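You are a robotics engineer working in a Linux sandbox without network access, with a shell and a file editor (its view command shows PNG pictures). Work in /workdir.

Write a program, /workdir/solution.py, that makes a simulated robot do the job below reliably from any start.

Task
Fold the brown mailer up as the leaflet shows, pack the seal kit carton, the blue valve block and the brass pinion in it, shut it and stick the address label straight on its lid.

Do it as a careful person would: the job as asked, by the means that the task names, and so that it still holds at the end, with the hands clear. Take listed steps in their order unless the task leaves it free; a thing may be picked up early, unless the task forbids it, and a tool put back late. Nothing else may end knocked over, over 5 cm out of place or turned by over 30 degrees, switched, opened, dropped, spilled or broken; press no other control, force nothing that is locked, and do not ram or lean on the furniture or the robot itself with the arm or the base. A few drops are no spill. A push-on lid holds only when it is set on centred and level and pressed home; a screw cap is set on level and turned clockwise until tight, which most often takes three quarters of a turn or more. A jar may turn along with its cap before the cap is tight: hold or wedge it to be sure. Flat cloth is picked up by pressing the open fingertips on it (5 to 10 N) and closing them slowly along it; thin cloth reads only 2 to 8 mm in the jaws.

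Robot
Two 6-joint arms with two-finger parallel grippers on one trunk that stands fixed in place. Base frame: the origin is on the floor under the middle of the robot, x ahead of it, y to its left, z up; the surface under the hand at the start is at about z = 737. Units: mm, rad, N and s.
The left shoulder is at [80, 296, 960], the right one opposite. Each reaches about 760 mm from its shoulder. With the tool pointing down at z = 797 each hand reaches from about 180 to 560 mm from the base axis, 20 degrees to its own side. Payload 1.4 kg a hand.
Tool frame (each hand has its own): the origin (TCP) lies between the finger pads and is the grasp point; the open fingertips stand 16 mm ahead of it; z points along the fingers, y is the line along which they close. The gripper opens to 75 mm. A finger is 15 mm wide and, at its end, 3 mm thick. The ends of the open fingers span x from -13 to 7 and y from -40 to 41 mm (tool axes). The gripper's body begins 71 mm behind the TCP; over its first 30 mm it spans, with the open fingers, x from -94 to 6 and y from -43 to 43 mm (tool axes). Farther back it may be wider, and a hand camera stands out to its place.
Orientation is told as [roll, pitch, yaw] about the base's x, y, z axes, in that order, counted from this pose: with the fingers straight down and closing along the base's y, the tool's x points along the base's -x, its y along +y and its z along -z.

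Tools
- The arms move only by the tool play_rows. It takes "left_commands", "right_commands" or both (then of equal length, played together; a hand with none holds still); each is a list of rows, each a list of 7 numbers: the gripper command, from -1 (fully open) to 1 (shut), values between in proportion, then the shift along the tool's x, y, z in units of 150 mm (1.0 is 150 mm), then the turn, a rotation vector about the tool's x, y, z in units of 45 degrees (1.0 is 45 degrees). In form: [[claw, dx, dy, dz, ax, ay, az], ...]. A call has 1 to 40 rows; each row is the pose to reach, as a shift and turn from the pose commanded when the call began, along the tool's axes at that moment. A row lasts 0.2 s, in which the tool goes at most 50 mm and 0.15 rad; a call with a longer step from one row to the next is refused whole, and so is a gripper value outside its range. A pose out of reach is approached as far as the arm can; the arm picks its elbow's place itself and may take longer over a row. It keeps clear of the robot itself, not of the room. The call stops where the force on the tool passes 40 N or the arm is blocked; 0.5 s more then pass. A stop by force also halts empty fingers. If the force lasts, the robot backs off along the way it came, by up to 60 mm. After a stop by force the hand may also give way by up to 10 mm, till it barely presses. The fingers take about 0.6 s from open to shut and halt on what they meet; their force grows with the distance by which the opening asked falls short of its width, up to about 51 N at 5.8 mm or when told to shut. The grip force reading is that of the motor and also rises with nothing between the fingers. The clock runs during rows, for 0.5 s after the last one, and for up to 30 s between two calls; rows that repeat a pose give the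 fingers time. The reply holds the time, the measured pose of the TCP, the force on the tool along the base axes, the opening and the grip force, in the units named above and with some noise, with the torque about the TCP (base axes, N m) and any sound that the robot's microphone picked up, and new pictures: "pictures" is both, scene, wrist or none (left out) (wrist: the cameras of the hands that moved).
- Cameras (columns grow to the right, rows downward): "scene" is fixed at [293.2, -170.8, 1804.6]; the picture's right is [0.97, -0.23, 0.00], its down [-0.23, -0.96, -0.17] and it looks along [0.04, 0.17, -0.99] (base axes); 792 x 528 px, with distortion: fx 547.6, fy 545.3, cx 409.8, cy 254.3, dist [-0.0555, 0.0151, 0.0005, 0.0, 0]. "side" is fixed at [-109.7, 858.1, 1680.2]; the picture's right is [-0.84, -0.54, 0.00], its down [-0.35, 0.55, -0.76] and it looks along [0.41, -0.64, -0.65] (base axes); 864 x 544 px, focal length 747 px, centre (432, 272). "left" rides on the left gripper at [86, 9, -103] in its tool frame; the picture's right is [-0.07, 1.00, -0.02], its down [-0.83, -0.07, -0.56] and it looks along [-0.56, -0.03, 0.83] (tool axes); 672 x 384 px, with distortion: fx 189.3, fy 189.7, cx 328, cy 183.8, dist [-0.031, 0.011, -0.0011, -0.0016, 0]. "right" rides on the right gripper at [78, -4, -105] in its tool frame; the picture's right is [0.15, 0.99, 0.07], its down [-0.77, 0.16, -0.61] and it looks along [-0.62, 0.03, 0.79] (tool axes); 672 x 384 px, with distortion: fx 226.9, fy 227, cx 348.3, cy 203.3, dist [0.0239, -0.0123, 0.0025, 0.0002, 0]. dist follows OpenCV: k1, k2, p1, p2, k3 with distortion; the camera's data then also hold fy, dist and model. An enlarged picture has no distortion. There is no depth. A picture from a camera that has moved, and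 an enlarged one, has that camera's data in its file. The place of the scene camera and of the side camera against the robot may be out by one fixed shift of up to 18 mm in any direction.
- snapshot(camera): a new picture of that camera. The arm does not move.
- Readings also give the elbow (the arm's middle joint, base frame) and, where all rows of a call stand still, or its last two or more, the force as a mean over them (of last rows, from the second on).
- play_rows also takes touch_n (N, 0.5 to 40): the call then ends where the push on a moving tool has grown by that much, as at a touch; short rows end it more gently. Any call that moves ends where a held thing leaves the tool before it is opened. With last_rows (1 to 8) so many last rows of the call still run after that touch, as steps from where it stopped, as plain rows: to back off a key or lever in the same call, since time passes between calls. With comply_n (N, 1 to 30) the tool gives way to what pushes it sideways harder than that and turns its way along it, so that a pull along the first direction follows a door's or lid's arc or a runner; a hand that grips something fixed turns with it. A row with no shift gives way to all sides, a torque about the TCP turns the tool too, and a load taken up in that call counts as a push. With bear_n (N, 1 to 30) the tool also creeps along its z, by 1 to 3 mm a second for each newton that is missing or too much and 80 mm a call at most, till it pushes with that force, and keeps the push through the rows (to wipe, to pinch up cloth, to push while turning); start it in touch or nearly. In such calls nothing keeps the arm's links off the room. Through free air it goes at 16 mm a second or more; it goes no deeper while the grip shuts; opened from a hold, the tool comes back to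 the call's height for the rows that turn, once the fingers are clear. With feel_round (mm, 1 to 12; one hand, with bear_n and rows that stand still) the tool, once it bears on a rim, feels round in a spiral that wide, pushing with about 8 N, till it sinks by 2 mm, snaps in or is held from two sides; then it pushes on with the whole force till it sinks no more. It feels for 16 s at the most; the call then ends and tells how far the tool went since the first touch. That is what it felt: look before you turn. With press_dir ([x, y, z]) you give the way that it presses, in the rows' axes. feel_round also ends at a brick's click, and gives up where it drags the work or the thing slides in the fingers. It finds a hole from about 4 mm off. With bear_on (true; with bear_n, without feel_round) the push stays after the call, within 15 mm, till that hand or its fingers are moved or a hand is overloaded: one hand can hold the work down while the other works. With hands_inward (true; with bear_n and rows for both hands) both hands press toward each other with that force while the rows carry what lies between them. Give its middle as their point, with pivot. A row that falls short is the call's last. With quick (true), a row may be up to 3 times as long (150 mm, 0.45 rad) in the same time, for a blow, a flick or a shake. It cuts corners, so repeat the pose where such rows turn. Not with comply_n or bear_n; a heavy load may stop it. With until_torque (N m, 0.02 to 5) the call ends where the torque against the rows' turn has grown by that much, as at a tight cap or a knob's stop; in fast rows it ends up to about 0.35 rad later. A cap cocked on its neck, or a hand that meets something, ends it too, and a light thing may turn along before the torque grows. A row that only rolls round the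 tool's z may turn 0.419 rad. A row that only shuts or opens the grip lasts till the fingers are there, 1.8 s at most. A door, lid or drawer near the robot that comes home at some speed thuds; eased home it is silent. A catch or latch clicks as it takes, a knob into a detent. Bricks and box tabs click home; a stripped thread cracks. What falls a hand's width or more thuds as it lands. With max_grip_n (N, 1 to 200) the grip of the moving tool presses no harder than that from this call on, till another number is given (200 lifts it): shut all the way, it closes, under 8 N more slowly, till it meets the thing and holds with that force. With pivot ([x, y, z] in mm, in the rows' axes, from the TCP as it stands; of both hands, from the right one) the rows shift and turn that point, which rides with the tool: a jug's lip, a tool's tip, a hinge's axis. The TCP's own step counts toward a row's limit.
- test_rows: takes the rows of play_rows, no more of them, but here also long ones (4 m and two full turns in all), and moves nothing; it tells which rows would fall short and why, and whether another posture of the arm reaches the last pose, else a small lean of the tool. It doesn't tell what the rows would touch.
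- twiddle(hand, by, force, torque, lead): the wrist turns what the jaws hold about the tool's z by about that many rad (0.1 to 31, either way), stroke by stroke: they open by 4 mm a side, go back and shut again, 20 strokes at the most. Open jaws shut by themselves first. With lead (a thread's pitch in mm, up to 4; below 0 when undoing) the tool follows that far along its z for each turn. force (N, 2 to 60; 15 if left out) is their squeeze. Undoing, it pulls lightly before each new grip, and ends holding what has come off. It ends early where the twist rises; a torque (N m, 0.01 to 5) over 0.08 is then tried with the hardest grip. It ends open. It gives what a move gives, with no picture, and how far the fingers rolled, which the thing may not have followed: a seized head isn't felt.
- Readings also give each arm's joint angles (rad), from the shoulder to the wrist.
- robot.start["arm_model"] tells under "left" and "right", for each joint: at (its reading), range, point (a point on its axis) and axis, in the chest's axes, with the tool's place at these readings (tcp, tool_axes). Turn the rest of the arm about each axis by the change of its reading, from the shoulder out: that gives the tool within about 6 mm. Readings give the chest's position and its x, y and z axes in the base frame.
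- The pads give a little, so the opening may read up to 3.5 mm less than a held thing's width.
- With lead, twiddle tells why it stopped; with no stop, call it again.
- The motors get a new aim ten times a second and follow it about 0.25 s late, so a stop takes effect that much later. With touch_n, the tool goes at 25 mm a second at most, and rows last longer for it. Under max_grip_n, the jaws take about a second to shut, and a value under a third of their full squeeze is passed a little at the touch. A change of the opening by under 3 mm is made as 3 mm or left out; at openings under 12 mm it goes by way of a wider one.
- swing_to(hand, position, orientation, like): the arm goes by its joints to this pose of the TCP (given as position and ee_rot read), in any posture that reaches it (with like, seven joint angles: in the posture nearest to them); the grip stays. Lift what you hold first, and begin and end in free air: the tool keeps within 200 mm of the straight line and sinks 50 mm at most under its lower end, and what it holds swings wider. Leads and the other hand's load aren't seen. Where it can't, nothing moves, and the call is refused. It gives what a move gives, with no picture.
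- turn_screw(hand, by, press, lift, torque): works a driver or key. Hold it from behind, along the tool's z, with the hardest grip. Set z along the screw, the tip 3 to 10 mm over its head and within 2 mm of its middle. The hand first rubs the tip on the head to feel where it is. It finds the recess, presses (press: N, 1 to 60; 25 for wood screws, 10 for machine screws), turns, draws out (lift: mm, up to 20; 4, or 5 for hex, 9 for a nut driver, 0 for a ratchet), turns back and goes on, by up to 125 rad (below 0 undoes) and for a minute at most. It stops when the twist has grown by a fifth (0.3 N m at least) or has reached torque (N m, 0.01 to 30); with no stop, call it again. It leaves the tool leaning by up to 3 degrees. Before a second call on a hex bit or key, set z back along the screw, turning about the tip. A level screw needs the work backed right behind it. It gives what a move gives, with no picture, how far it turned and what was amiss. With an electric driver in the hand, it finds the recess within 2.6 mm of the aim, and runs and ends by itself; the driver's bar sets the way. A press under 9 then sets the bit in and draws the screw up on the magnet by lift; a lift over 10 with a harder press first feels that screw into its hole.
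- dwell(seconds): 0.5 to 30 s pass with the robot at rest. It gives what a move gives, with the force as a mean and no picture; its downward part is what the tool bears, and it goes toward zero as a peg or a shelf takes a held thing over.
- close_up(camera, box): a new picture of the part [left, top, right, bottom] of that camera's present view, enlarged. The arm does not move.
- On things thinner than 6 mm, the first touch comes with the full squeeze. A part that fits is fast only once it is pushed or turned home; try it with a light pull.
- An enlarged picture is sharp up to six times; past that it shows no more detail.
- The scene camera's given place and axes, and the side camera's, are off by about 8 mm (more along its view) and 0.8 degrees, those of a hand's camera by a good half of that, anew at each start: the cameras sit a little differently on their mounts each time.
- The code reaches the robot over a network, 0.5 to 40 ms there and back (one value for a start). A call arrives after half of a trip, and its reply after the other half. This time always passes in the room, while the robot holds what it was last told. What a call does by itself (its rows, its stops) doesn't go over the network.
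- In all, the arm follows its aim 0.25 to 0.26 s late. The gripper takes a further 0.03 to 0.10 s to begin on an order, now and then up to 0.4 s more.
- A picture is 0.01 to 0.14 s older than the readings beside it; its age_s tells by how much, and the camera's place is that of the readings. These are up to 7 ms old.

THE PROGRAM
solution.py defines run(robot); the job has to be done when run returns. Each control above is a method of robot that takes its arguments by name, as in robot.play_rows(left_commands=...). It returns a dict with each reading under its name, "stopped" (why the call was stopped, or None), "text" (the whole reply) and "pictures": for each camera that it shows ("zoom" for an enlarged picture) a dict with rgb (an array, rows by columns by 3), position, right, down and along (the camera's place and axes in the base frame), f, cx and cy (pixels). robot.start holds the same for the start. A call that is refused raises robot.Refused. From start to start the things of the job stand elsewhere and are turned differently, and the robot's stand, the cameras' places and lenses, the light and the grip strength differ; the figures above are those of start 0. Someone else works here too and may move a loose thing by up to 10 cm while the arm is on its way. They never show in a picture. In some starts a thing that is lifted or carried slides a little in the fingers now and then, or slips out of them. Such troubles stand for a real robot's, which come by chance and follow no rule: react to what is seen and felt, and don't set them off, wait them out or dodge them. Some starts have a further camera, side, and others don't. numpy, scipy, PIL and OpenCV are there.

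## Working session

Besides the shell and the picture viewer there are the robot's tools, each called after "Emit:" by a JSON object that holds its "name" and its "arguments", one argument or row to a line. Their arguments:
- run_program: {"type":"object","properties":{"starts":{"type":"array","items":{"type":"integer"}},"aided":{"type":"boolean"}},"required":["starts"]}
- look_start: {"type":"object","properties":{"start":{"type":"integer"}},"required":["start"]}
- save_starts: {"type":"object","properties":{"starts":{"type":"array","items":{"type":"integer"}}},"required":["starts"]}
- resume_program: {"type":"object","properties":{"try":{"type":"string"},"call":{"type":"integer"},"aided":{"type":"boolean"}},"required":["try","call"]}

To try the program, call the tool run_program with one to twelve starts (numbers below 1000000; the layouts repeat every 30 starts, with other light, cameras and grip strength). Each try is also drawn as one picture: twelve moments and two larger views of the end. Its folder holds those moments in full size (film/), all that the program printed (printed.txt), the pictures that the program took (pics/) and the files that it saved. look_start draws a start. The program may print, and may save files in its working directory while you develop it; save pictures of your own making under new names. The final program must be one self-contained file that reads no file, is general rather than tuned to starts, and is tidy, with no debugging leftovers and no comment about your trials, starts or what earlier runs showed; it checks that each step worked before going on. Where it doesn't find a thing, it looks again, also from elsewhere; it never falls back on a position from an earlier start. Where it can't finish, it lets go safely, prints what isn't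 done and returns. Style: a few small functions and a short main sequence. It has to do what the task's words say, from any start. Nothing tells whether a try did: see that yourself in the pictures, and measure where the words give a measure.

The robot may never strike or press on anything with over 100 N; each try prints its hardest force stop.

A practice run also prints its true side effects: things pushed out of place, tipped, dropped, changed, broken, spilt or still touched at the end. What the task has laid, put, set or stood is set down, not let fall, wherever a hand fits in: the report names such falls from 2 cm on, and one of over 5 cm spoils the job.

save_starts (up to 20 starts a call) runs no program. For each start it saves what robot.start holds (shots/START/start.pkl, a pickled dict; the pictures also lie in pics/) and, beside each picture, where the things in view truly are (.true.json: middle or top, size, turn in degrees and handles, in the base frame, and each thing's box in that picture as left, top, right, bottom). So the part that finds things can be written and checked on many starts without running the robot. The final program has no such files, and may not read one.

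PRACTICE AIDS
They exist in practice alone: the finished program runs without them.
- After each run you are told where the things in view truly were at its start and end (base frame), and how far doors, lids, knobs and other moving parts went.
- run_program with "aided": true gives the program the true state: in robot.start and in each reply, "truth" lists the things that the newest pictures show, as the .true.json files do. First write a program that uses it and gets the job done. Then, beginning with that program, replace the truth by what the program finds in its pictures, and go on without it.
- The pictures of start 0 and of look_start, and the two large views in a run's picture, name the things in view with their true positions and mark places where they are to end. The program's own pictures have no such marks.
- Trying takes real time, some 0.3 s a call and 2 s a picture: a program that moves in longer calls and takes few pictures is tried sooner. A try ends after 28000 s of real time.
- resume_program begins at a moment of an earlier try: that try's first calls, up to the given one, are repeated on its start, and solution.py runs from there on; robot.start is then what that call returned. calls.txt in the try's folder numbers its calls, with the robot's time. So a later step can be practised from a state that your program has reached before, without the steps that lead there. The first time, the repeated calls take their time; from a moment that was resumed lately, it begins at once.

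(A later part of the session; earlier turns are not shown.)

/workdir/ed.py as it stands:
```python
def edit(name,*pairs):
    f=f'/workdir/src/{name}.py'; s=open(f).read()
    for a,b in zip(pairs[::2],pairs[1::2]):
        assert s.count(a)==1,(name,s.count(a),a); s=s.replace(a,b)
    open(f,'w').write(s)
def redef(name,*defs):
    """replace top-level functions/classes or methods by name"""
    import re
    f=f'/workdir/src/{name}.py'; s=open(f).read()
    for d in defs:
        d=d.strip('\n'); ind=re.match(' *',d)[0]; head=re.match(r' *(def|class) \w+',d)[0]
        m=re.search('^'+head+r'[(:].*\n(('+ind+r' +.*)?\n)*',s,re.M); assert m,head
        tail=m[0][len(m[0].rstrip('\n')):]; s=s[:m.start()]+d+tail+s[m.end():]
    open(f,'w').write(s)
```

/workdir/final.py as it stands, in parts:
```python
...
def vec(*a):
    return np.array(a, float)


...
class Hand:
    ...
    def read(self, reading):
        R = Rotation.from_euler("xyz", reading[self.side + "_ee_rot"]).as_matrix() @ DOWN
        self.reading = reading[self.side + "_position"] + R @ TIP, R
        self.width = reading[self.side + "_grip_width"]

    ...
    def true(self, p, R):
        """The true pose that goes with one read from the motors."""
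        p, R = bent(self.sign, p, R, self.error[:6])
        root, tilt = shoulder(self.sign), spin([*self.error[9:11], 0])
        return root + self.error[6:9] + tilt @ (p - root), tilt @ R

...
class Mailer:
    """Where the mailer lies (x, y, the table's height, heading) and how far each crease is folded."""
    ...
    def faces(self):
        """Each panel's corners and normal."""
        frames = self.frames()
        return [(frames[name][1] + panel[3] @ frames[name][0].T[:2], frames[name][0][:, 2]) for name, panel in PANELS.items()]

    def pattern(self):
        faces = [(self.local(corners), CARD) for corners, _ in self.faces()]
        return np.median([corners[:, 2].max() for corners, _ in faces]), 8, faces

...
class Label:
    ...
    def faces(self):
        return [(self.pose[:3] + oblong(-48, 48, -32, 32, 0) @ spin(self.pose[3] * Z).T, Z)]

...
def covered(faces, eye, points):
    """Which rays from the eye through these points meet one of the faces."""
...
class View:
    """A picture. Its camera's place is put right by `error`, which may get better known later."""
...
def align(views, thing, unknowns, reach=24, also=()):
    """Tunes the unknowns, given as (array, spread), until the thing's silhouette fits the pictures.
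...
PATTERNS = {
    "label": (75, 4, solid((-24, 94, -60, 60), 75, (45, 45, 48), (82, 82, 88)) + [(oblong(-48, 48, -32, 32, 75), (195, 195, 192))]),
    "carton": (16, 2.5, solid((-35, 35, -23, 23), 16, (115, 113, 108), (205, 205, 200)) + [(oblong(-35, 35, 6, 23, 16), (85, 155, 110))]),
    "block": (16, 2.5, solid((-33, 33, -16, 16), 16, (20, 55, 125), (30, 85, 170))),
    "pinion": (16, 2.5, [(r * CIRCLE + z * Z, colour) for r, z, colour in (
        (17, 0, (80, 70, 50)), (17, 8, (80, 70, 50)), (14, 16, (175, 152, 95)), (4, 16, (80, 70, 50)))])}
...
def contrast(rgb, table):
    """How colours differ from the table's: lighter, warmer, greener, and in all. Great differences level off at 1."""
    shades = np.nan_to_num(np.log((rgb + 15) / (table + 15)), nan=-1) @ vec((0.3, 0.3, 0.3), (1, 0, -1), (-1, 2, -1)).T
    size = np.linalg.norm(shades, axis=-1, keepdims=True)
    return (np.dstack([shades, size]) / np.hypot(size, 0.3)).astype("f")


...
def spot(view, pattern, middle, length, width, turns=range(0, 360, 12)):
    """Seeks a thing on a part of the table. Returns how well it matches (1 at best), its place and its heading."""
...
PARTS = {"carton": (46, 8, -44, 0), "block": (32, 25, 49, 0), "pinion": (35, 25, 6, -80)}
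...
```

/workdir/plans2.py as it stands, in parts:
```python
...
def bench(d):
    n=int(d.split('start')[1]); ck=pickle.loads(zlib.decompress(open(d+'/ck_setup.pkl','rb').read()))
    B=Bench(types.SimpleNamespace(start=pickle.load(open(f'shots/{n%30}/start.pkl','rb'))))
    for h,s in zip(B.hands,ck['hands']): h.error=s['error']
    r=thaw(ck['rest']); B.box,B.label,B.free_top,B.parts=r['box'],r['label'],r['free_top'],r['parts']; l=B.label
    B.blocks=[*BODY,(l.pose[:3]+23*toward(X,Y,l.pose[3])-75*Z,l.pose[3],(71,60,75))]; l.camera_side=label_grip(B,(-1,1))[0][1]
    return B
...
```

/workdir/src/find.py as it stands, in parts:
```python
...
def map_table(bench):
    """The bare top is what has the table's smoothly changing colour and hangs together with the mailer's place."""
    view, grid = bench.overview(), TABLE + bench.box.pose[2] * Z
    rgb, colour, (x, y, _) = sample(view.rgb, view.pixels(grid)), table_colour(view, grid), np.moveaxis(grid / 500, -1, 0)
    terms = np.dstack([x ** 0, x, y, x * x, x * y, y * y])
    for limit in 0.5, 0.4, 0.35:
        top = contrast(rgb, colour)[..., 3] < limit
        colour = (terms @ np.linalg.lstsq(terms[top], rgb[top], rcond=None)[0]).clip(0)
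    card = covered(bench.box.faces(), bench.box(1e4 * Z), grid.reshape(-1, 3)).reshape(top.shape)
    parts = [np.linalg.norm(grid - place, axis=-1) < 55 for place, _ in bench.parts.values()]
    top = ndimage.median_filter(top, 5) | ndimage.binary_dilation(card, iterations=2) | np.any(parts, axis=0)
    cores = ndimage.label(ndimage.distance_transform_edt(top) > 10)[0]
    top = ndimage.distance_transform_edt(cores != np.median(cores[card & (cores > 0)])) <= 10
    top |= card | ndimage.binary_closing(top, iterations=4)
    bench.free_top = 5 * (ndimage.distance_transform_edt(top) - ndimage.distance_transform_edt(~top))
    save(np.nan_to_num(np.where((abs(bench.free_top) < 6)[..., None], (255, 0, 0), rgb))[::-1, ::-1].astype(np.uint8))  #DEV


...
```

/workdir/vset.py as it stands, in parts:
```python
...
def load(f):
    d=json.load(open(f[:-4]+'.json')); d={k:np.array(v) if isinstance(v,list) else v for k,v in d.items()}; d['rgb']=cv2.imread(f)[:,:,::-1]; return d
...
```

View /workdir/pics/m.png

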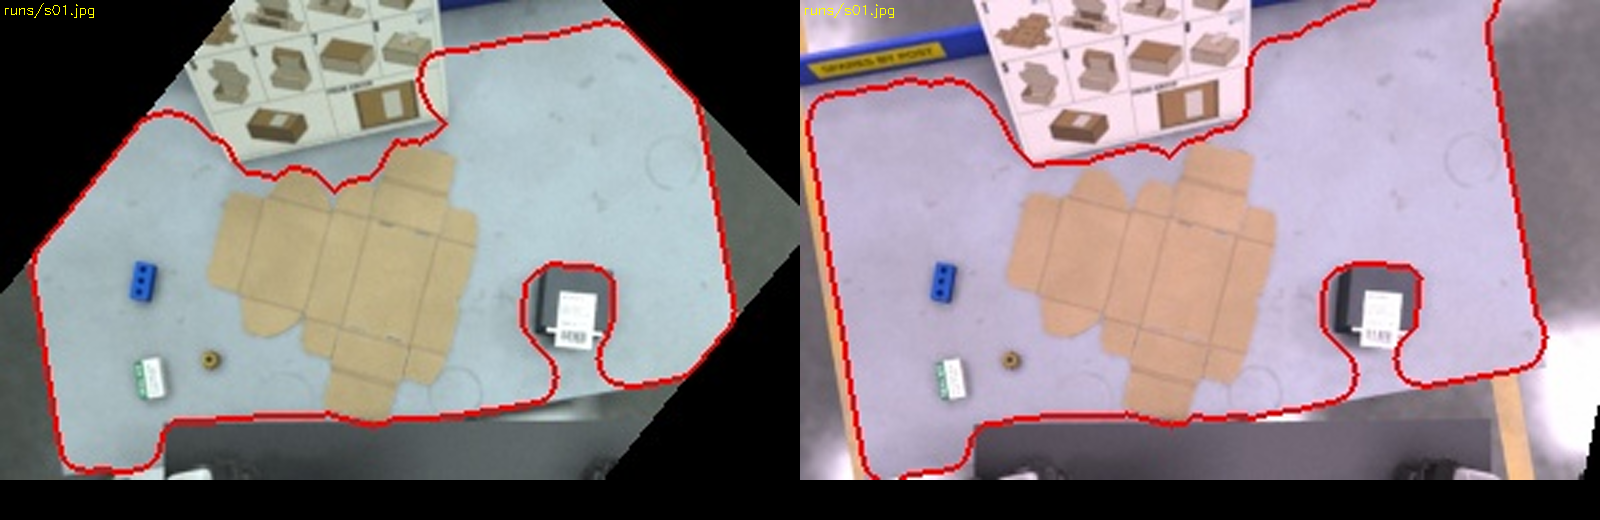

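```bash
cd /workdir; cat src/vision.py; cat plans2.py; ls shots | wc -l; ls *.py
```

```text
# ---------------------------------------------------------------- seeing

ARM_SPREAD = vec(1, 1, 1, 3, 3, 3, 10, 5, 3, 0.8, 0.8, 4, 4, 4, 0.3, 0.3, 0.3)
SCENE_SPREAD = vec(25, 25, 15, 0.6, 0.6, 0.6)


class View:
    """A picture. Its camera's place is put right by `error`, which may get better known later."""

    def __init__(self, picture, error, hand=None):
        self.data, self.error, self.hand, self.reading = picture, error, hand, hand and hand.reading
        self.rgb = cv2.GaussianBlur(picture["rgb"].astype("f"), (0, 0), 0.8)
        self.light = self.rgb.mean(2)
        self.brown = (self.rgb[..., 0] - self.rgb[..., 2]) / (self.light + 20)

    def camera(self):
        eye, axes = self.data["position"], np.column_stack([self.data[k] for k in ("right", "down", "along")])
        if not self.hand:
            return eye + self.error[:3], spin(self.error[3:]) @ axes
        (p0, R0), (p, R) = self.reading, self.hand.true(*self.reading)
        return p + R @ ((eye - p0) @ R0 + self.error[11:14]), R @ spin(self.error[14:]) @ R0.T @ axes

    def pixels(self, points):
        (eye, axes), lens = self.camera(), self.data
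        d = (points - eye) @ axes
        x, y = np.moveaxis(d[..., :2] / np.maximum(d[..., 2:], 1), -1, 0).clip(-9, 9)
        r, (k1, k2, p1, p2, k3) = np.minimum(x * x + y * y, 6), lens.get("dist", np.zeros(5))
        bulge = 1 + r * (k1 + r * (k2 + r * k3))
        return np.stack([lens["cx"] + lens["f"] * (x * bulge + 2 * p1 * x * y + p2 * (r + 2 * x * x)),
                         lens["cy"] + lens.get("fy", lens["f"]) * (y * bulge + p1 * (r + 2 * y * y) + 2 * p2 * x * y)], -1)


def sample(image, pixels):
    return cv2.remap(image, pixels.astype("f"), None, cv2.INTER_LINEAR, borderValue=(np.nan,) * 3)


def match_edges(view, thing, reach):
    """Pairs the thing's silhouette with the edges that the picture shows within `reach` pixels of it.
    Returns a function of the thing's corners that tells by how many pixels each pair misses."""
    faces = thing.faces()
    weights, skin, along, out = silhouette(faces, view.camera()[0], thing.thickness)
    points = weights @ np.vstack([c for c, _ in faces]) + skin
    here, ahead, outside = view.pixels(np.array([points, points + along, points + out]))
    normal = unit((ahead - here)[:, ::-1] * (1, -1) + 1e-9)
    normal *= np.sign((normal * (outside - here)).sum(1))[:, None]
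    offsets = np.arange(-reach - 3, reach + 3.1, 0.5)
    lines = here[:, None] + offsets[:, None] * normal[:, None]
    step = np.nan_to_num(thing.edges(sample(view.brown, lines), sample(view.light, lines)))
    found = step.max(1) > 0.07
    goal = (here * normal).sum(1) + offsets[6:-6][step.argmax(1)]
    return lambda corners: ((view.pixels(weights @ corners + skin) * normal).sum(1) - goal)[found]


def match_fingertips(views):
    """The same for a hand's open fingertips: they are what stays dark in all of its pictures."""
    view, light = views[0], np.max([v.light for v in views], axis=0)

    def tips(back=0):
        p, R = view.hand.true(*view.reading)
        return view.pixels(p + np.array([(6, 39, -back), (6, -39, -back)]) @ R.T)

    seen = []
    for tip, root in zip(tips(), tips(20)):
        near = tip + np.moveaxis(np.mgrid[-22:22:0.25, -22:22:0.25], 0, -1)
        patch = sample(light, near)
        dark = near[patch < np.percentile(patch, (3, 50)).mean()]
        ahead = dark @ unit(tip - root)
        seen.append(dark[ahead > ahead.max() - 2].mean(0))
    return lambda corners: np.tile((tips() - seen).ravel(), 100)


def align(views, thing, unknowns, reach=24, also=()):
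    """Tunes the unknowns, given as (array, spread), until the thing's silhouette fits the pictures.
    Returns how many points of it lie on an edge in the end."""
    spread = np.concatenate([np.broadcast_to(s, len(a)) for a, s in unknowns])
    start = np.concatenate([a for a, _ in unknowns])

    def misses(change):
        values = iter(start + change * spread)
        for array, _ in unknowns:
            array[:] = [next(values) for _ in array]
        corners = np.vstack([c for c, _ in thing.faces()])
        return np.concatenate([pair(corners) for pair in pairs])

    change, nudges = np.zeros(len(start)), np.eye(len(start))
    for width in np.geomspace(reach, 3, 7).round():
        pairs = [match_edges(view, thing, width) for view in views] + list(also)
        miss = misses(change)
        slope = np.column_stack([misses(change + 0.01 * nudge) - miss for nudge in nudges]) / 0.01
        step = 0 * change
        for _ in range(6):
            weighted = slope.T / (1 + ((miss + slope @ step) * 4 / width) ** 2) / (10 * width)
            step = -np.linalg.solve(weighted @ slope + nudges, weighted @ miss + change)
        change += step
        miss = misses(change)
    return (abs(miss) < 1.5).sum()


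def rough_shift(views, box):
    """By how much the mailer has to be shifted to have the most card inside its outline and the least outside."""
    (points, out), shifts = rim(box), ground(0 * X, 160, 160, 5).reshape(-1, 1, 3)
    card = [[sample(view.brown, view.pixels(points + shifts + k * out)) for k in (-24, -8, 8, 24)] for view in views]
    return shifts[np.nansum(np.einsum("vksp,k->svp", card, (1, 1, -1, -1)), axis=(1, 2)).argmax(), 0]


def solid(outline, height, sides, top):
    return [(oblong(*outline, height * k), colour) for k, colour in ((0, sides), (0.5, sides), (1, top))]


# How the things look on a table that is GREY: height, mm for each pixel, and coloured faces.
GREY, CARD = vec(150, 150, 150), vec(190, 155, 110)
CIRCLE = np.array([toward(X, Y, a) for a in range(0, 360, 20)])
PATTERNS = {
    "label": (75, 4, solid((-24, 94, -60, 60), 75, (45, 45, 48), (82, 82, 88)) + [(oblong(-48, 48, -32, 32, 75), (195, 195, 192))]),
    "carton": (16, 2.5, solid((-35, 35, -23, 23), 16, (115, 113, 108), (205, 205, 200)) + [(oblong(-35, 35, 6, 23, 16), (85, 155, 110))]),
    "block": (16, 2.5, solid((-33, 33, -16, 16), 16, (20, 55, 125), (30, 85, 170))),
    "pinion": (16, 2.5, [(r * CIRCLE + z * Z, colour) for r, z, colour in (
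        (17, 0, (80, 70, 50)), (17, 8, (80, 70, 50)), (14, 16, (175, 152, 95)), (4, 16, (80, 70, 50)))])}


def ground(middle, length, width, step):
    """A level grid of points around `middle`."""
    return middle + np.moveaxis(np.mgrid[-length / 2:length / 2:step, -width / 2:width / 2:step, :1][..., 0], 0, -1)


def table_colour(view, grid):
    pixels = view.pixels(grid)
    brown = sample(view.brown, pixels)
    return np.nanmedian(sample(view.rgb, pixels)[brown < np.nanpercentile(brown, 30) + 0.15], axis=0)


def contrast(rgb, table):
    """How colours differ from the table's: lighter, warmer, greener, and in all. Great differences level off at 1."""
    shades = np.nan_to_num(np.log((rgb + 15) / (table + 15)), nan=-1) @ vec((0.3, 0.3, 0.3), (1, 0, -1), (-1, 2, -1)).T
    size = np.linalg.norm(shades, axis=-1, keepdims=True)
    return (np.dstack([shades, size]) / np.hypot(size, 0.3)).astype("f")


def matches(view, pattern, middle, length, width, turns, step, shade=1):
    """The few best of the places `step` mm apart, as (score, place, heading), where the table is `shade` times as light as in the middle."""
    (height, coarse, faces), eye = pattern, view.camera()[0] - middle
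    r = int((max(np.linalg.norm(corners[:, :2], axis=1).max() for corners, _ in faces) + 6 * coarse) / step)
    grid = ground(middle + height * Z, length + 2 * r * step, width + 2 * r * step, step)
    table = shade * table_colour(view, ground(middle + height * Z, min(length, 150) + 2 * r * step, min(width, 750) + 2 * r * step, 2 * step))
    seen, best, headings = contrast(sample(view.rgb, view.pixels(grid)), table), -np.inf, 0
    for angle in turns:
        drawn = np.tile(GREY, (2 * r + 1, 2 * r + 1, 1))
        for corners, colour in faces:
            rays = corners @ spin(angle * Z).T - eye
            outline = (eye + rays * (height - eye[2]) / rays[:, 2:])[:, 1::-1] / step + r
            cv2.fillPoly(drawn, [np.int32(outline * 16)], tuple(colour), shift=4)
        ideal = contrast(drawn, GREY)
        near = ndimage.distance_transform_edt(ideal[..., 3] == 0) * step < 5.5 * coarse
        score = (2 * cv2.matchTemplate(seen, ideal, cv2.TM_CCORR)
                 - cv2.matchTemplate((seen ** 2).sum(2), near.astype("f"), cv2.TM_CCORR)) / (ideal ** 2).sum()
        best, headings = np.maximum(score, best), np.where(score > best, angle, headings)
    peaks = best == ndimage.maximum_filter(best, r)
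    return sorted(zip(best[peaks], grid[r:-r, r:-r][peaks] - height * Z, headings[peaks]), key=lambda f: -f[0])[:6]


def spot(view, pattern, middle, length, width, turns=range(0, 360, 12)):
    """Seeks a thing on a part of the table. Returns how well it matches (1 at best), its place and its heading."""
    step = pattern[1]
    found = [each for shade in (0.89, 1, 1.1) for each in matches(view, pattern, middle, length, width, turns, step, shade)]
    found = [matches(view, pattern, place, 8 * step, 8 * step, turns, step)[0] for _, place, _ in found]
    found = [matches(view, pattern, place, 6 * step, 6 * step, heading + np.arange(-8, 9, 2), step / 2.5)[0] for _, place, heading in found]
    score, place, heading = max(found, key=lambda f: f[0])
    return score, place, (heading + 180) % 360 - 180
"""plans2.py [layouts]: plan again from the latest real survey of each layout (needs ./mk)"""
import sys,glob,types,os
exec(open('solution.py').read().replace(os.environ.get('OLD','@@'),os.environ.get('NEW','')))
def log(*a): OUT.append(' '.join(map(str,a)))
def bench(d):
    n=int(d.split('start')[1]); ck=pickle.loads(zlib.decompress(open(d+'/ck_setup.pkl','rb').read()))
    B=Bench(types.SimpleNamespace(start=pickle.load(open(f'shots/{n%30}/start.pkl','rb'))))
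    for h,s in zip(B.hands,ck['hands']): h.error=s['error']
    r=thaw(ck['rest']); B.box,B.label,B.free_top,B.parts=r['box'],r['label'],r['free_top'],r['parts']; l=B.label
    B.blocks=[*BODY,(l.pose[:3]+23*toward(X,Y,l.pose[3])-75*Z,l.pose[3],(71,60,75))]; l.camera_side=label_grip(B,(-1,1))[0][1]
    return B
def latest(n): return [d for d in sorted(glob.glob('runs/0[789]*')+glob.glob('runs/1*')) if int(d.split('start')[1])%30==n and os.path.exists(d+'/ck_setup.pkl')][-1]
def one(n):
    global OUT; OUT=[]; B=bench(latest(n)); make_plan(B); return f'{n} L{label_grip(B,(-1,1))[1]:.0f} '+OUT[-1][5:]
if __name__=='__main__':
    from multiprocessing import Pool
    for s in Pool(2).imap(one,list(map(int,sys.argv[1:])) or range(30)): print(s,flush=True)
120
ba.py
bends.py
cal0.py
cal1.py
cams.py
dry.py
ed.py
feas.py
feas2.py
final.py
fit0.py
geo.py
kin0.py
labs.py
lay.py
lim.py
mont.py
off.py
plans.py
plans2.py
rolls.py
solution.py
t.py
t1.py
t10.py
t11.py
t12.py
t2.py
t3.py
t4.py
t5.py
t6.py
t7.py
t8.py
t9.py
tab.py
var.py
vset.py
why.py
```

```bash
cd /workdir; cat runs/100_start234/pics/003_scene.json; cat vset.py | head -40; ls runs/{07,08,09,10}*/pics/003_scene.png | sed 's/.*start//; s/\/.*//' | sort -un | tr '\n' ' '
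```

```text
{"position": [144.6, -27.6, 1853.4], "right": [0.7812, -0.6243, 0.0], "down": [-0.6117, -0.7654, -0.1999], "along": [0.1248, 0.1562, -0.9798], "f": 554.9, "cx": 391.6, "cy": 255.2, "fy": 554.0, "dist": [-0.0646, 0.0089, 0.0005, 0.0006, 0], "model": "radial", "age_s": 0.106}import json,sys,glob,pickle,os
exec(open('/workdir/solution.py').read())
def load(f):
    d=json.load(open(f[:-4]+'.json')); d={k:np.array(v) if isinstance(v,list) else v for k,v in d.items()}; d['rgb']=cv2.imread(f)[:,:,::-1]; return d
def cases():
    seen=set()
    for d in sorted(glob.glob('/workdir/runs/0[789]*')+glob.glob('/workdir/runs/1*'))[::-1]:
        n=int(d.split('start')[1]); fs=sorted(glob.glob(d+'/pics/00[1-9]_scene.png'))
        if n in seen or not fs or not os.path.exists(d+'/ck_survey.pkl'): continue
        T=pickle.loads(zlib.decompress(open(d+'/ck_survey.pkl','rb').read()))['truth']
        if not T: continue
        seen.add(n); yield n,fs[0],T
    for d in glob.glob('/workdir/shots/*'):
        n=int(d.split('/')[-1])
        if n not in seen: yield n,d+'/pics/000_scene.png',{t['name']:t for t in json.load(open(d+'/pics/000_scene.true.json'))['things']}
0 2 3 4 5 6 7 8 9 10 14 15 16 17 18 19 20 22 23 24 25 26 27 28 29 38 61 62 63 64 65 66 67 68 69 70 71 72 73 76 81 84 86 91 92 93 94 95 96 97 98 99 100 101 102 103 104 105 106 107 108 109 110 112 113 114 117 118 119 150 200 201 204 210 211 212 213 214 215 216 217 218 219 220 221 222 223 224 225 226 227 228 229 230 231 232 233 234 235 236 237 238 239 246 247 248 780007 
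```

```bash
cd /workdir; cat > mapset.py <<'E'
import os; os.environ['OMP_NUM_THREADS']='1'
exec(open('/workdir/vset.py').read())
cv2.setNumThreads(1)
def one(a):
    n,f=a; v=View(load(f),np.zeros(6)); box=Mailer(380,0,740,0)
    T={t['name']:t for t in json.load(open(f'/workdir/shots/{n%30}/pics/000_scene.true.json'))['things']}['brown mailer']
    s,p,h=spot(v,box.pattern(),vec(*T['centre'][:2],740),120,120,T['yaw']+90+np.arange(-12,13,12))
    box=Mailer(*p,h); align([v],box,[(box.pose,(20,20,0,6))],10)
    return n,f,box.pose
if __name__=='__main__':
    fs={}
    for f in sorted(glob.glob('/workdir/runs/0[789]*/pics/003_scene.png')+glob.glob('/workdir/runs/1*/pics/003_scene.png')): fs[int(f.split('start')[1].split('/')[0])]=f
    from multiprocessing import Pool
    pickle.dump(Pool(2).map(one,sorted(fs.items(),key=lambda a:(a[0]%30,a[0]))),open('/workdir/mapset.pkl','wb'))
E
time python3 mapset.py
cat > maps.py <<'E'
import os,types; os.environ['OMP_NUM_THREADS']='1'
exec(open('/workdir/vset.py').read())
IM=[]
def save(rgb,tag=''): IM.append(rgb)
def fake(f,pose):
    v=View(load(f),np.zeros(6))
    return types.SimpleNamespace(overview=lambda:v,box=Mailer(*pose),parts={})
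def sheet(ims,name,cols=6):
    ims=ims+[ims[0]*0]*(-len(ims)%cols)
    cv2.imwrite(name,np.vstack([np.hstack(ims[i:i+cols]) for i in range(0,len(ims),cols)])[:,:,::-1])
if __name__=='__main__':
    S=pickle.load(open('mapset.pkl','rb')); out=[]; F={}
    for n,f,pose in S:
        B=fake(f,pose); map_table(B); im=np.ascontiguousarray(IM[-1]); cv2.putText(im,str(n),(3,175),0,.5,(255,255,0),1); out.append(im); F[n]=B.free_top
    pickle.dump(F,open(sys.argv[1]+'.pkl','wb'))
    for k in range(0,len(out),54): sheet(out[k:k+54],f'pics/{sys.argv[1]}{k//54}.png')
E
time python3 maps.py mapold; ls pics/mapold*
```

```text
pics/mapold0.png
pics/mapold1.png
real	0m36.513s
user	1m7.697s
sys	0m0.372s

real	0m10.596s
user	0m10.342s
sys	0m0.252s
```

View /workdir/pics/mapold0.png

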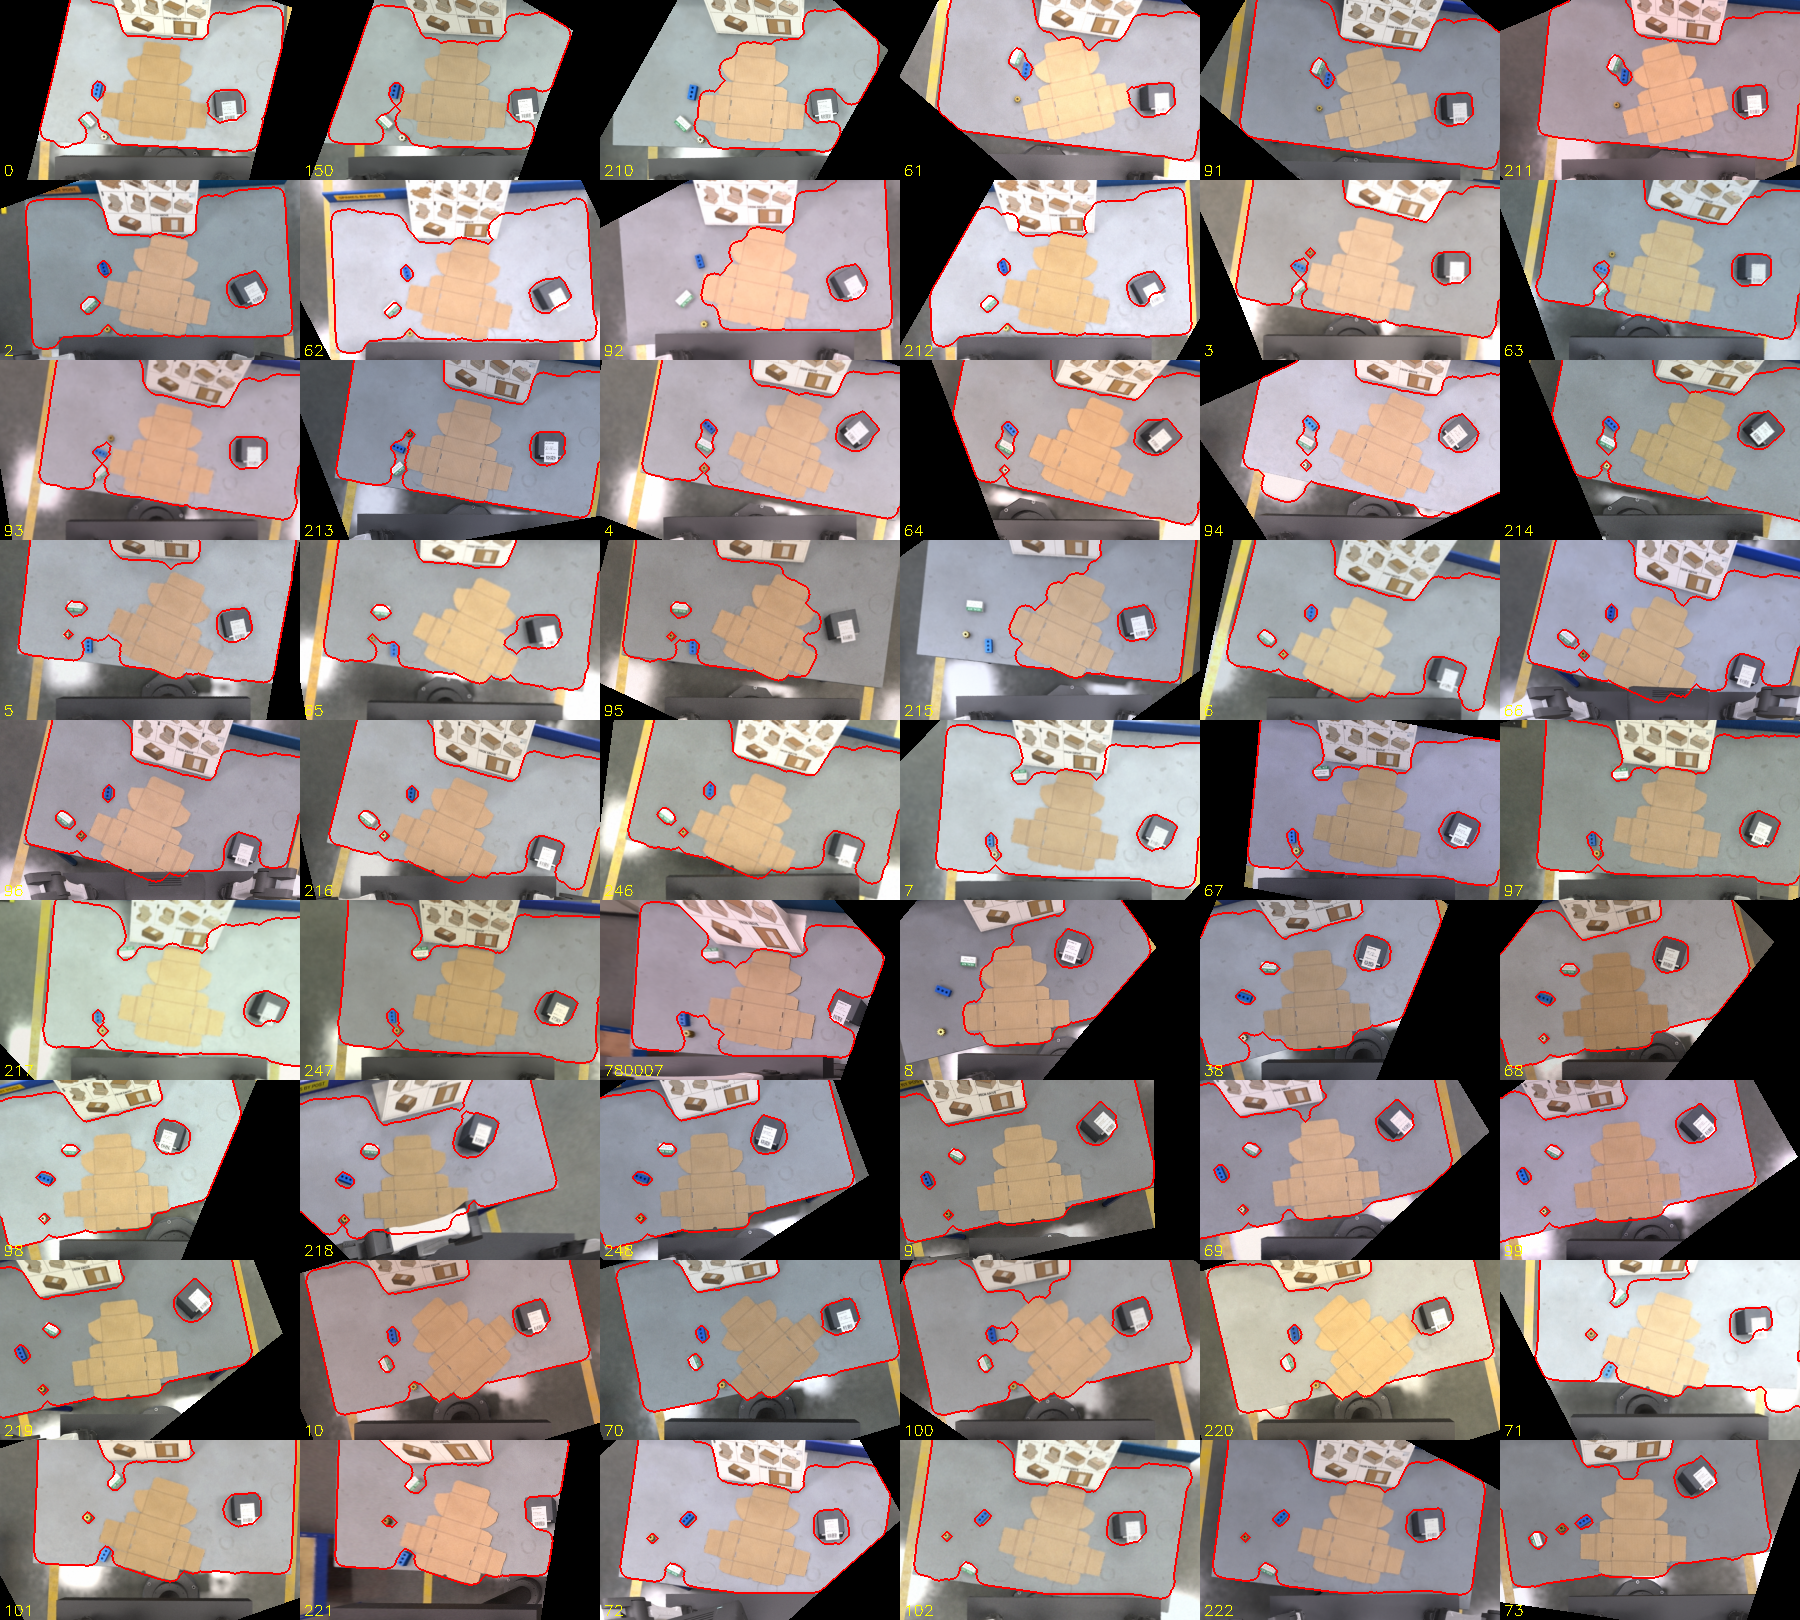

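View /workdir/pics/mapold1.png

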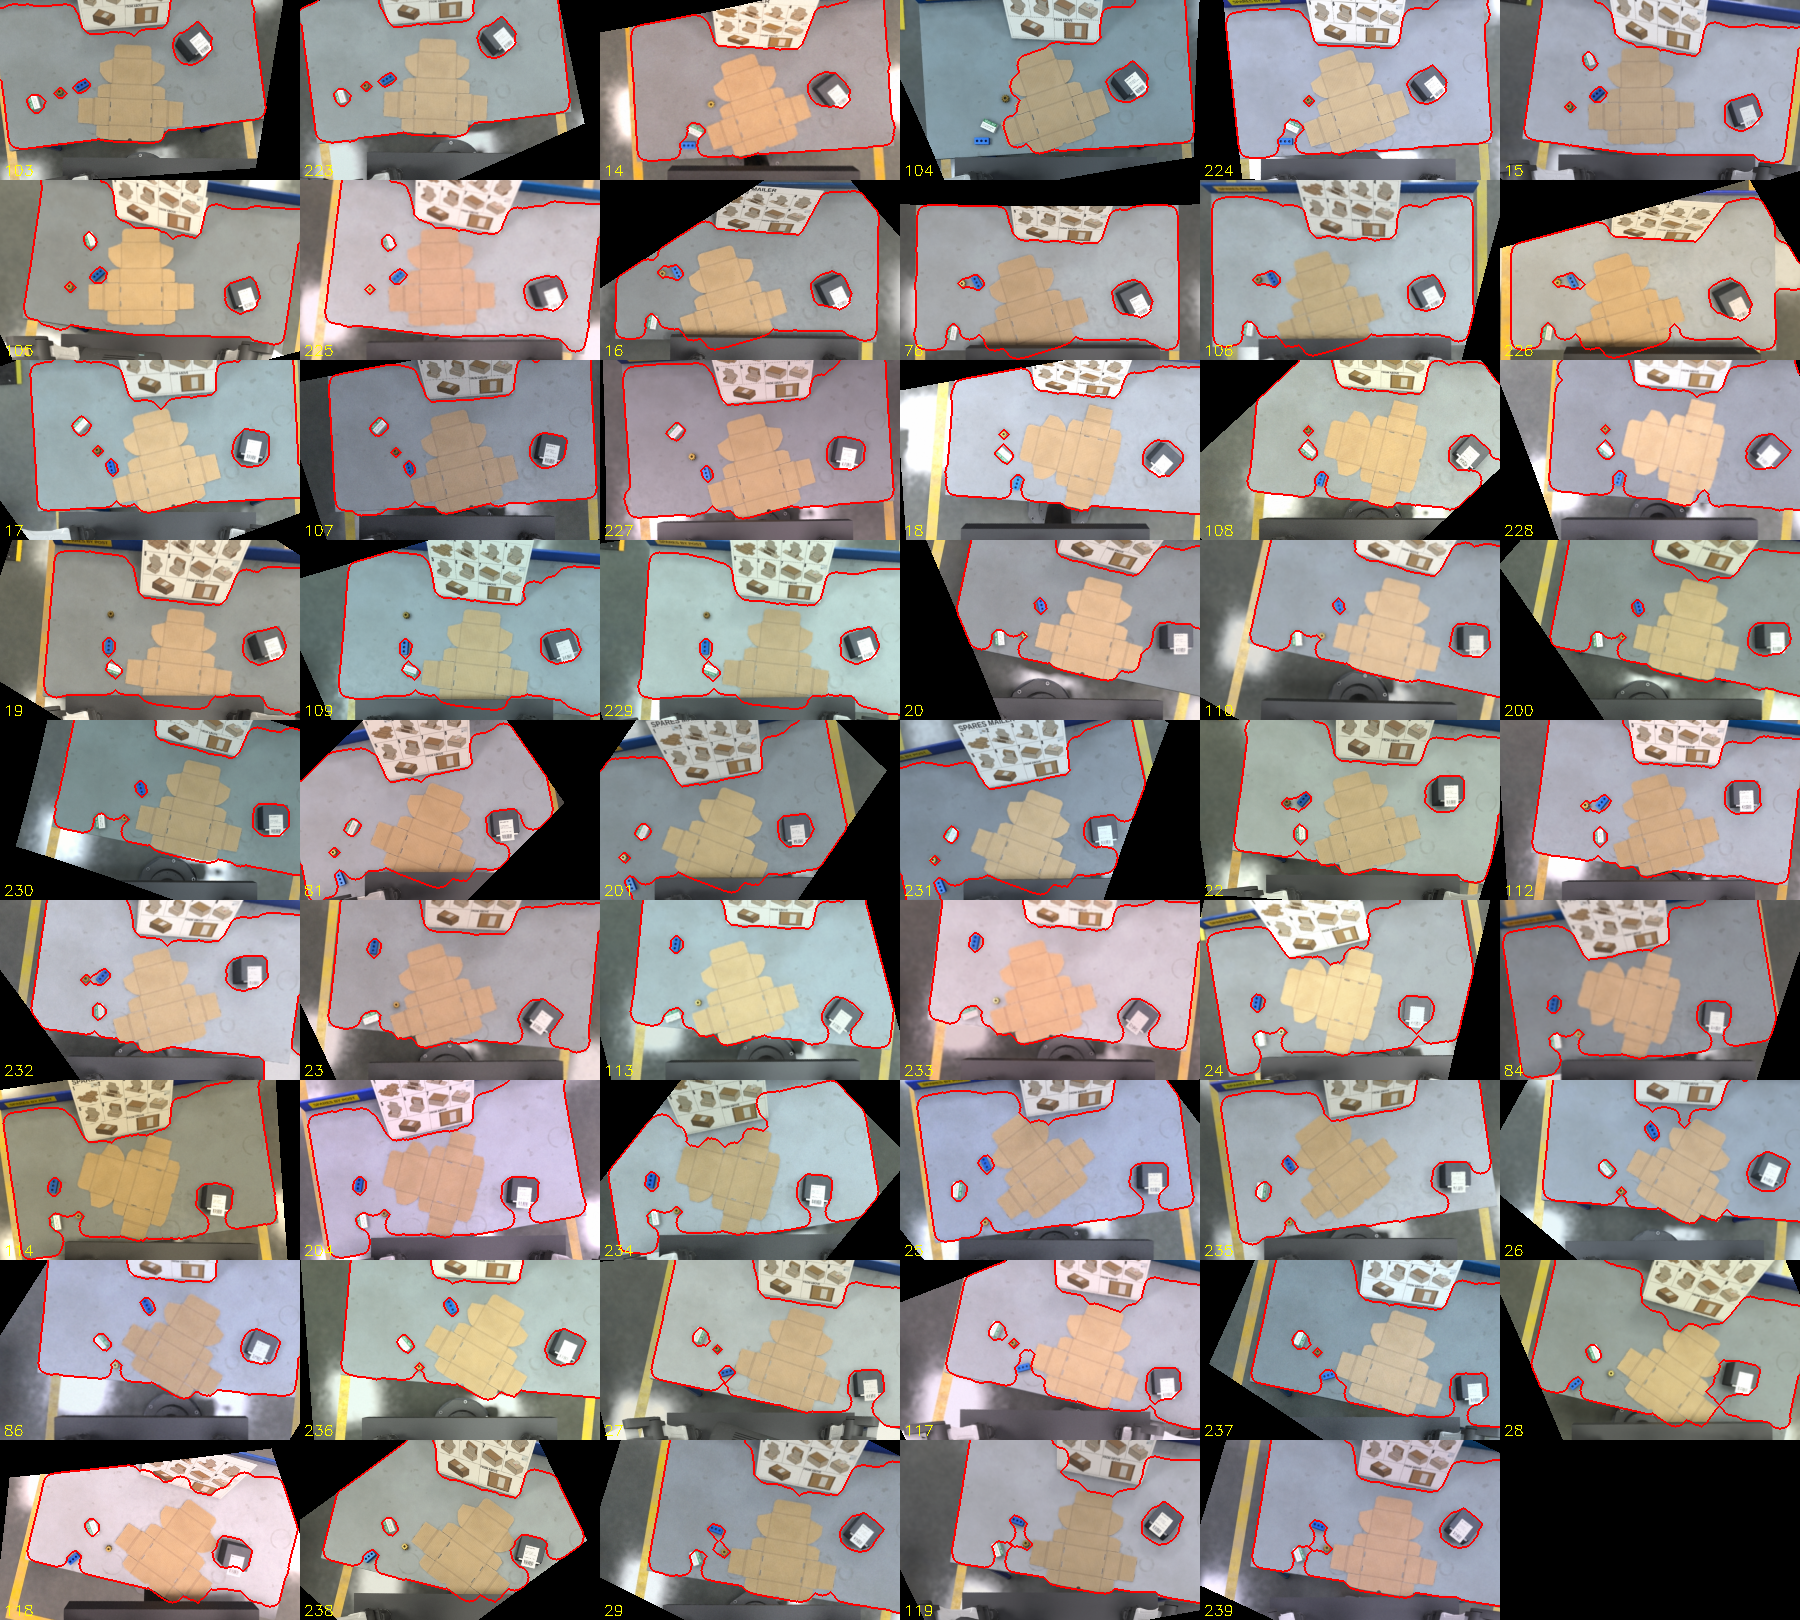

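```bash
cd /workdir; python3 - <<'E'
s=open('mapset.py').read()
s=s.replace("""    box=Mailer(*p,h); align([v],box,[(box.pose,(20,20,0,6))],10)
    return n,f,box.pose""","""    box=Mailer(*p,h); align([v],box,[(box.pose,(20,20,60,6))],10)
    parts={k:spot(v,PATTERNS[k],vec(400,380,box.pose[2]),760,760)[1:] for k in PARTS}
    return n,f,box.pose,parts""")
open('mapset.py','w').write(s)
s=open('maps.py').read()
s=s.replace("def fake(f,pose):","def fake(f,pose,parts):").replace("parts={}","parts=parts").replace("for n,f,pose in S","for n,f,pose,parts in S").replace("B=fake(f,pose)","B=fake(f,pose,parts)").replace("F[n]=B.free_top","F[n]=B.free_top,im")
open('maps.py','w').write(s)
E
time python3 mapset.py; python3 maps.py mapold
cat > /tmp/e.py <<'E'
exec(open('/workdir/ed.py').read())
edit('find', """    card = covered(bench.box.faces(), bench.box(1e4 * Z), grid.reshape(-1, 3)).reshape(top.shape)
""", """    top |= (contrast(rgb, 0.85 * colour)[..., 3] < 0.3) & (grid @ X > bench.box.pose[0] + 100)  # shadows, away from the near edge
    card = covered(bench.box.faces(), bench.box(1e4 * Z), grid.reshape(-1, 3)).reshape(top.shape)
""")
E
python3 /tmp/e.py; ./mk; python3 maps.py mapnew
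cat > mapdiff.py <<'E'
import pickle,numpy as np,cv2
A,B=(pickle.load(open(f'map{k}.pkl','rb')) for k in ('old','new'))
d={n:((A[n][0]>0)!=(B[n][0]>0))[:150,50:240].sum() for n in A}
top=sorted(d,key=d.get)[::-1][:18]; print([(n,d[n]) for n in top])
ims=[x for n in top for x in (A[n][1],B[n][1])]
cv2.imwrite('pics/m.png',np.vstack([np.hstack(ims[i:i+6]) for i in range(0,36,6)])[:,:,::-1])
print(sorted(((B[n][0]>0).sum(),n) for n in B)[:8])
E
python3 mapdiff.py
```

```text
Still running in the background as job /tmp/bash_jobs.1000/724e86185e6f (pid 6793).
```

View /workdir/pics/m.png

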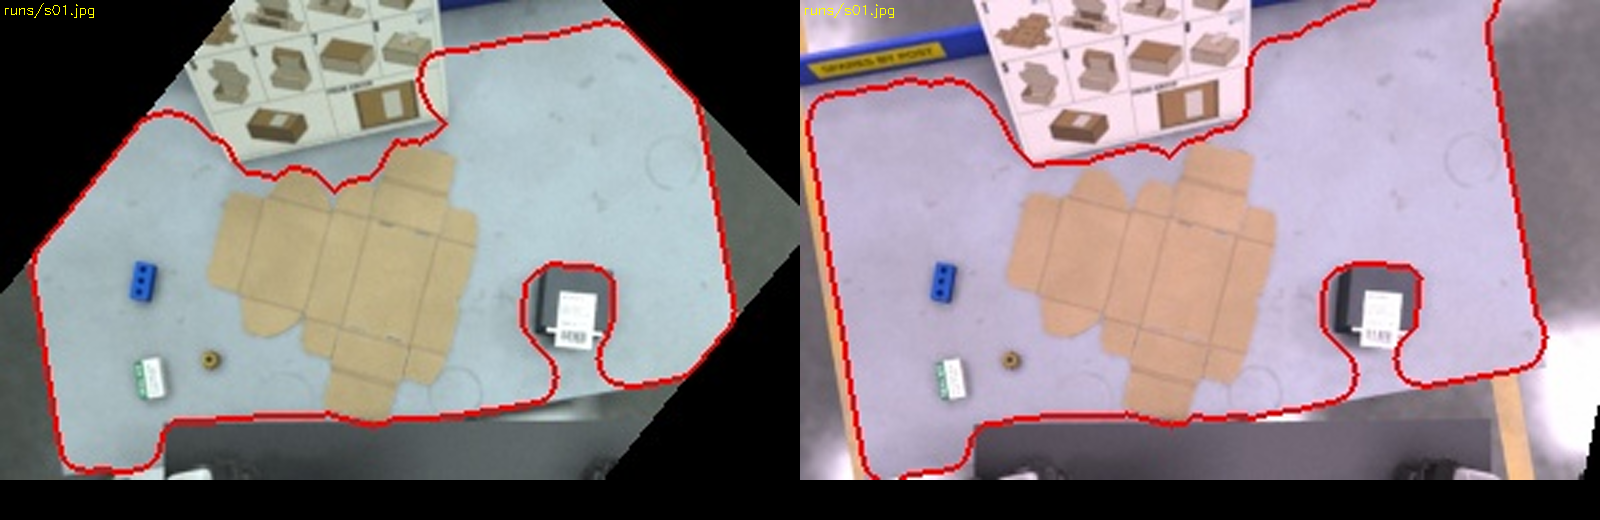

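```bash
cat /tmp/bash_jobs.1000/724e86185e6f/stdout
```

```text
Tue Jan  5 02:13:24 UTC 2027
[(234, np.int64(1042)), (62, np.int64(1019)), (119, np.int64(777)), (28, np.int64(757)), (150, np.int64(640)), (229, np.int64(611)), (212, np.int64(605)), (218, np.int64(563)), (217, np.int64(557)), (109, np.int64(553)), (7, np.int64(427)), (19, np.int64(393)), (96, np.int64(385)), (66, np.int64(382)), (216, np.int64(381)), (106, np.int64(378)), (81, np.int64(377)), (232, np.int64(372))]
[(np.int64(24284), 150), (np.int64(24701), 238), (np.int64(25671), 221), (np.int64(26787), 16), (np.int64(26821), 210), (np.int64(27474), 20), (np.int64(27523), 0), (np.int64(27887), 38)]
```

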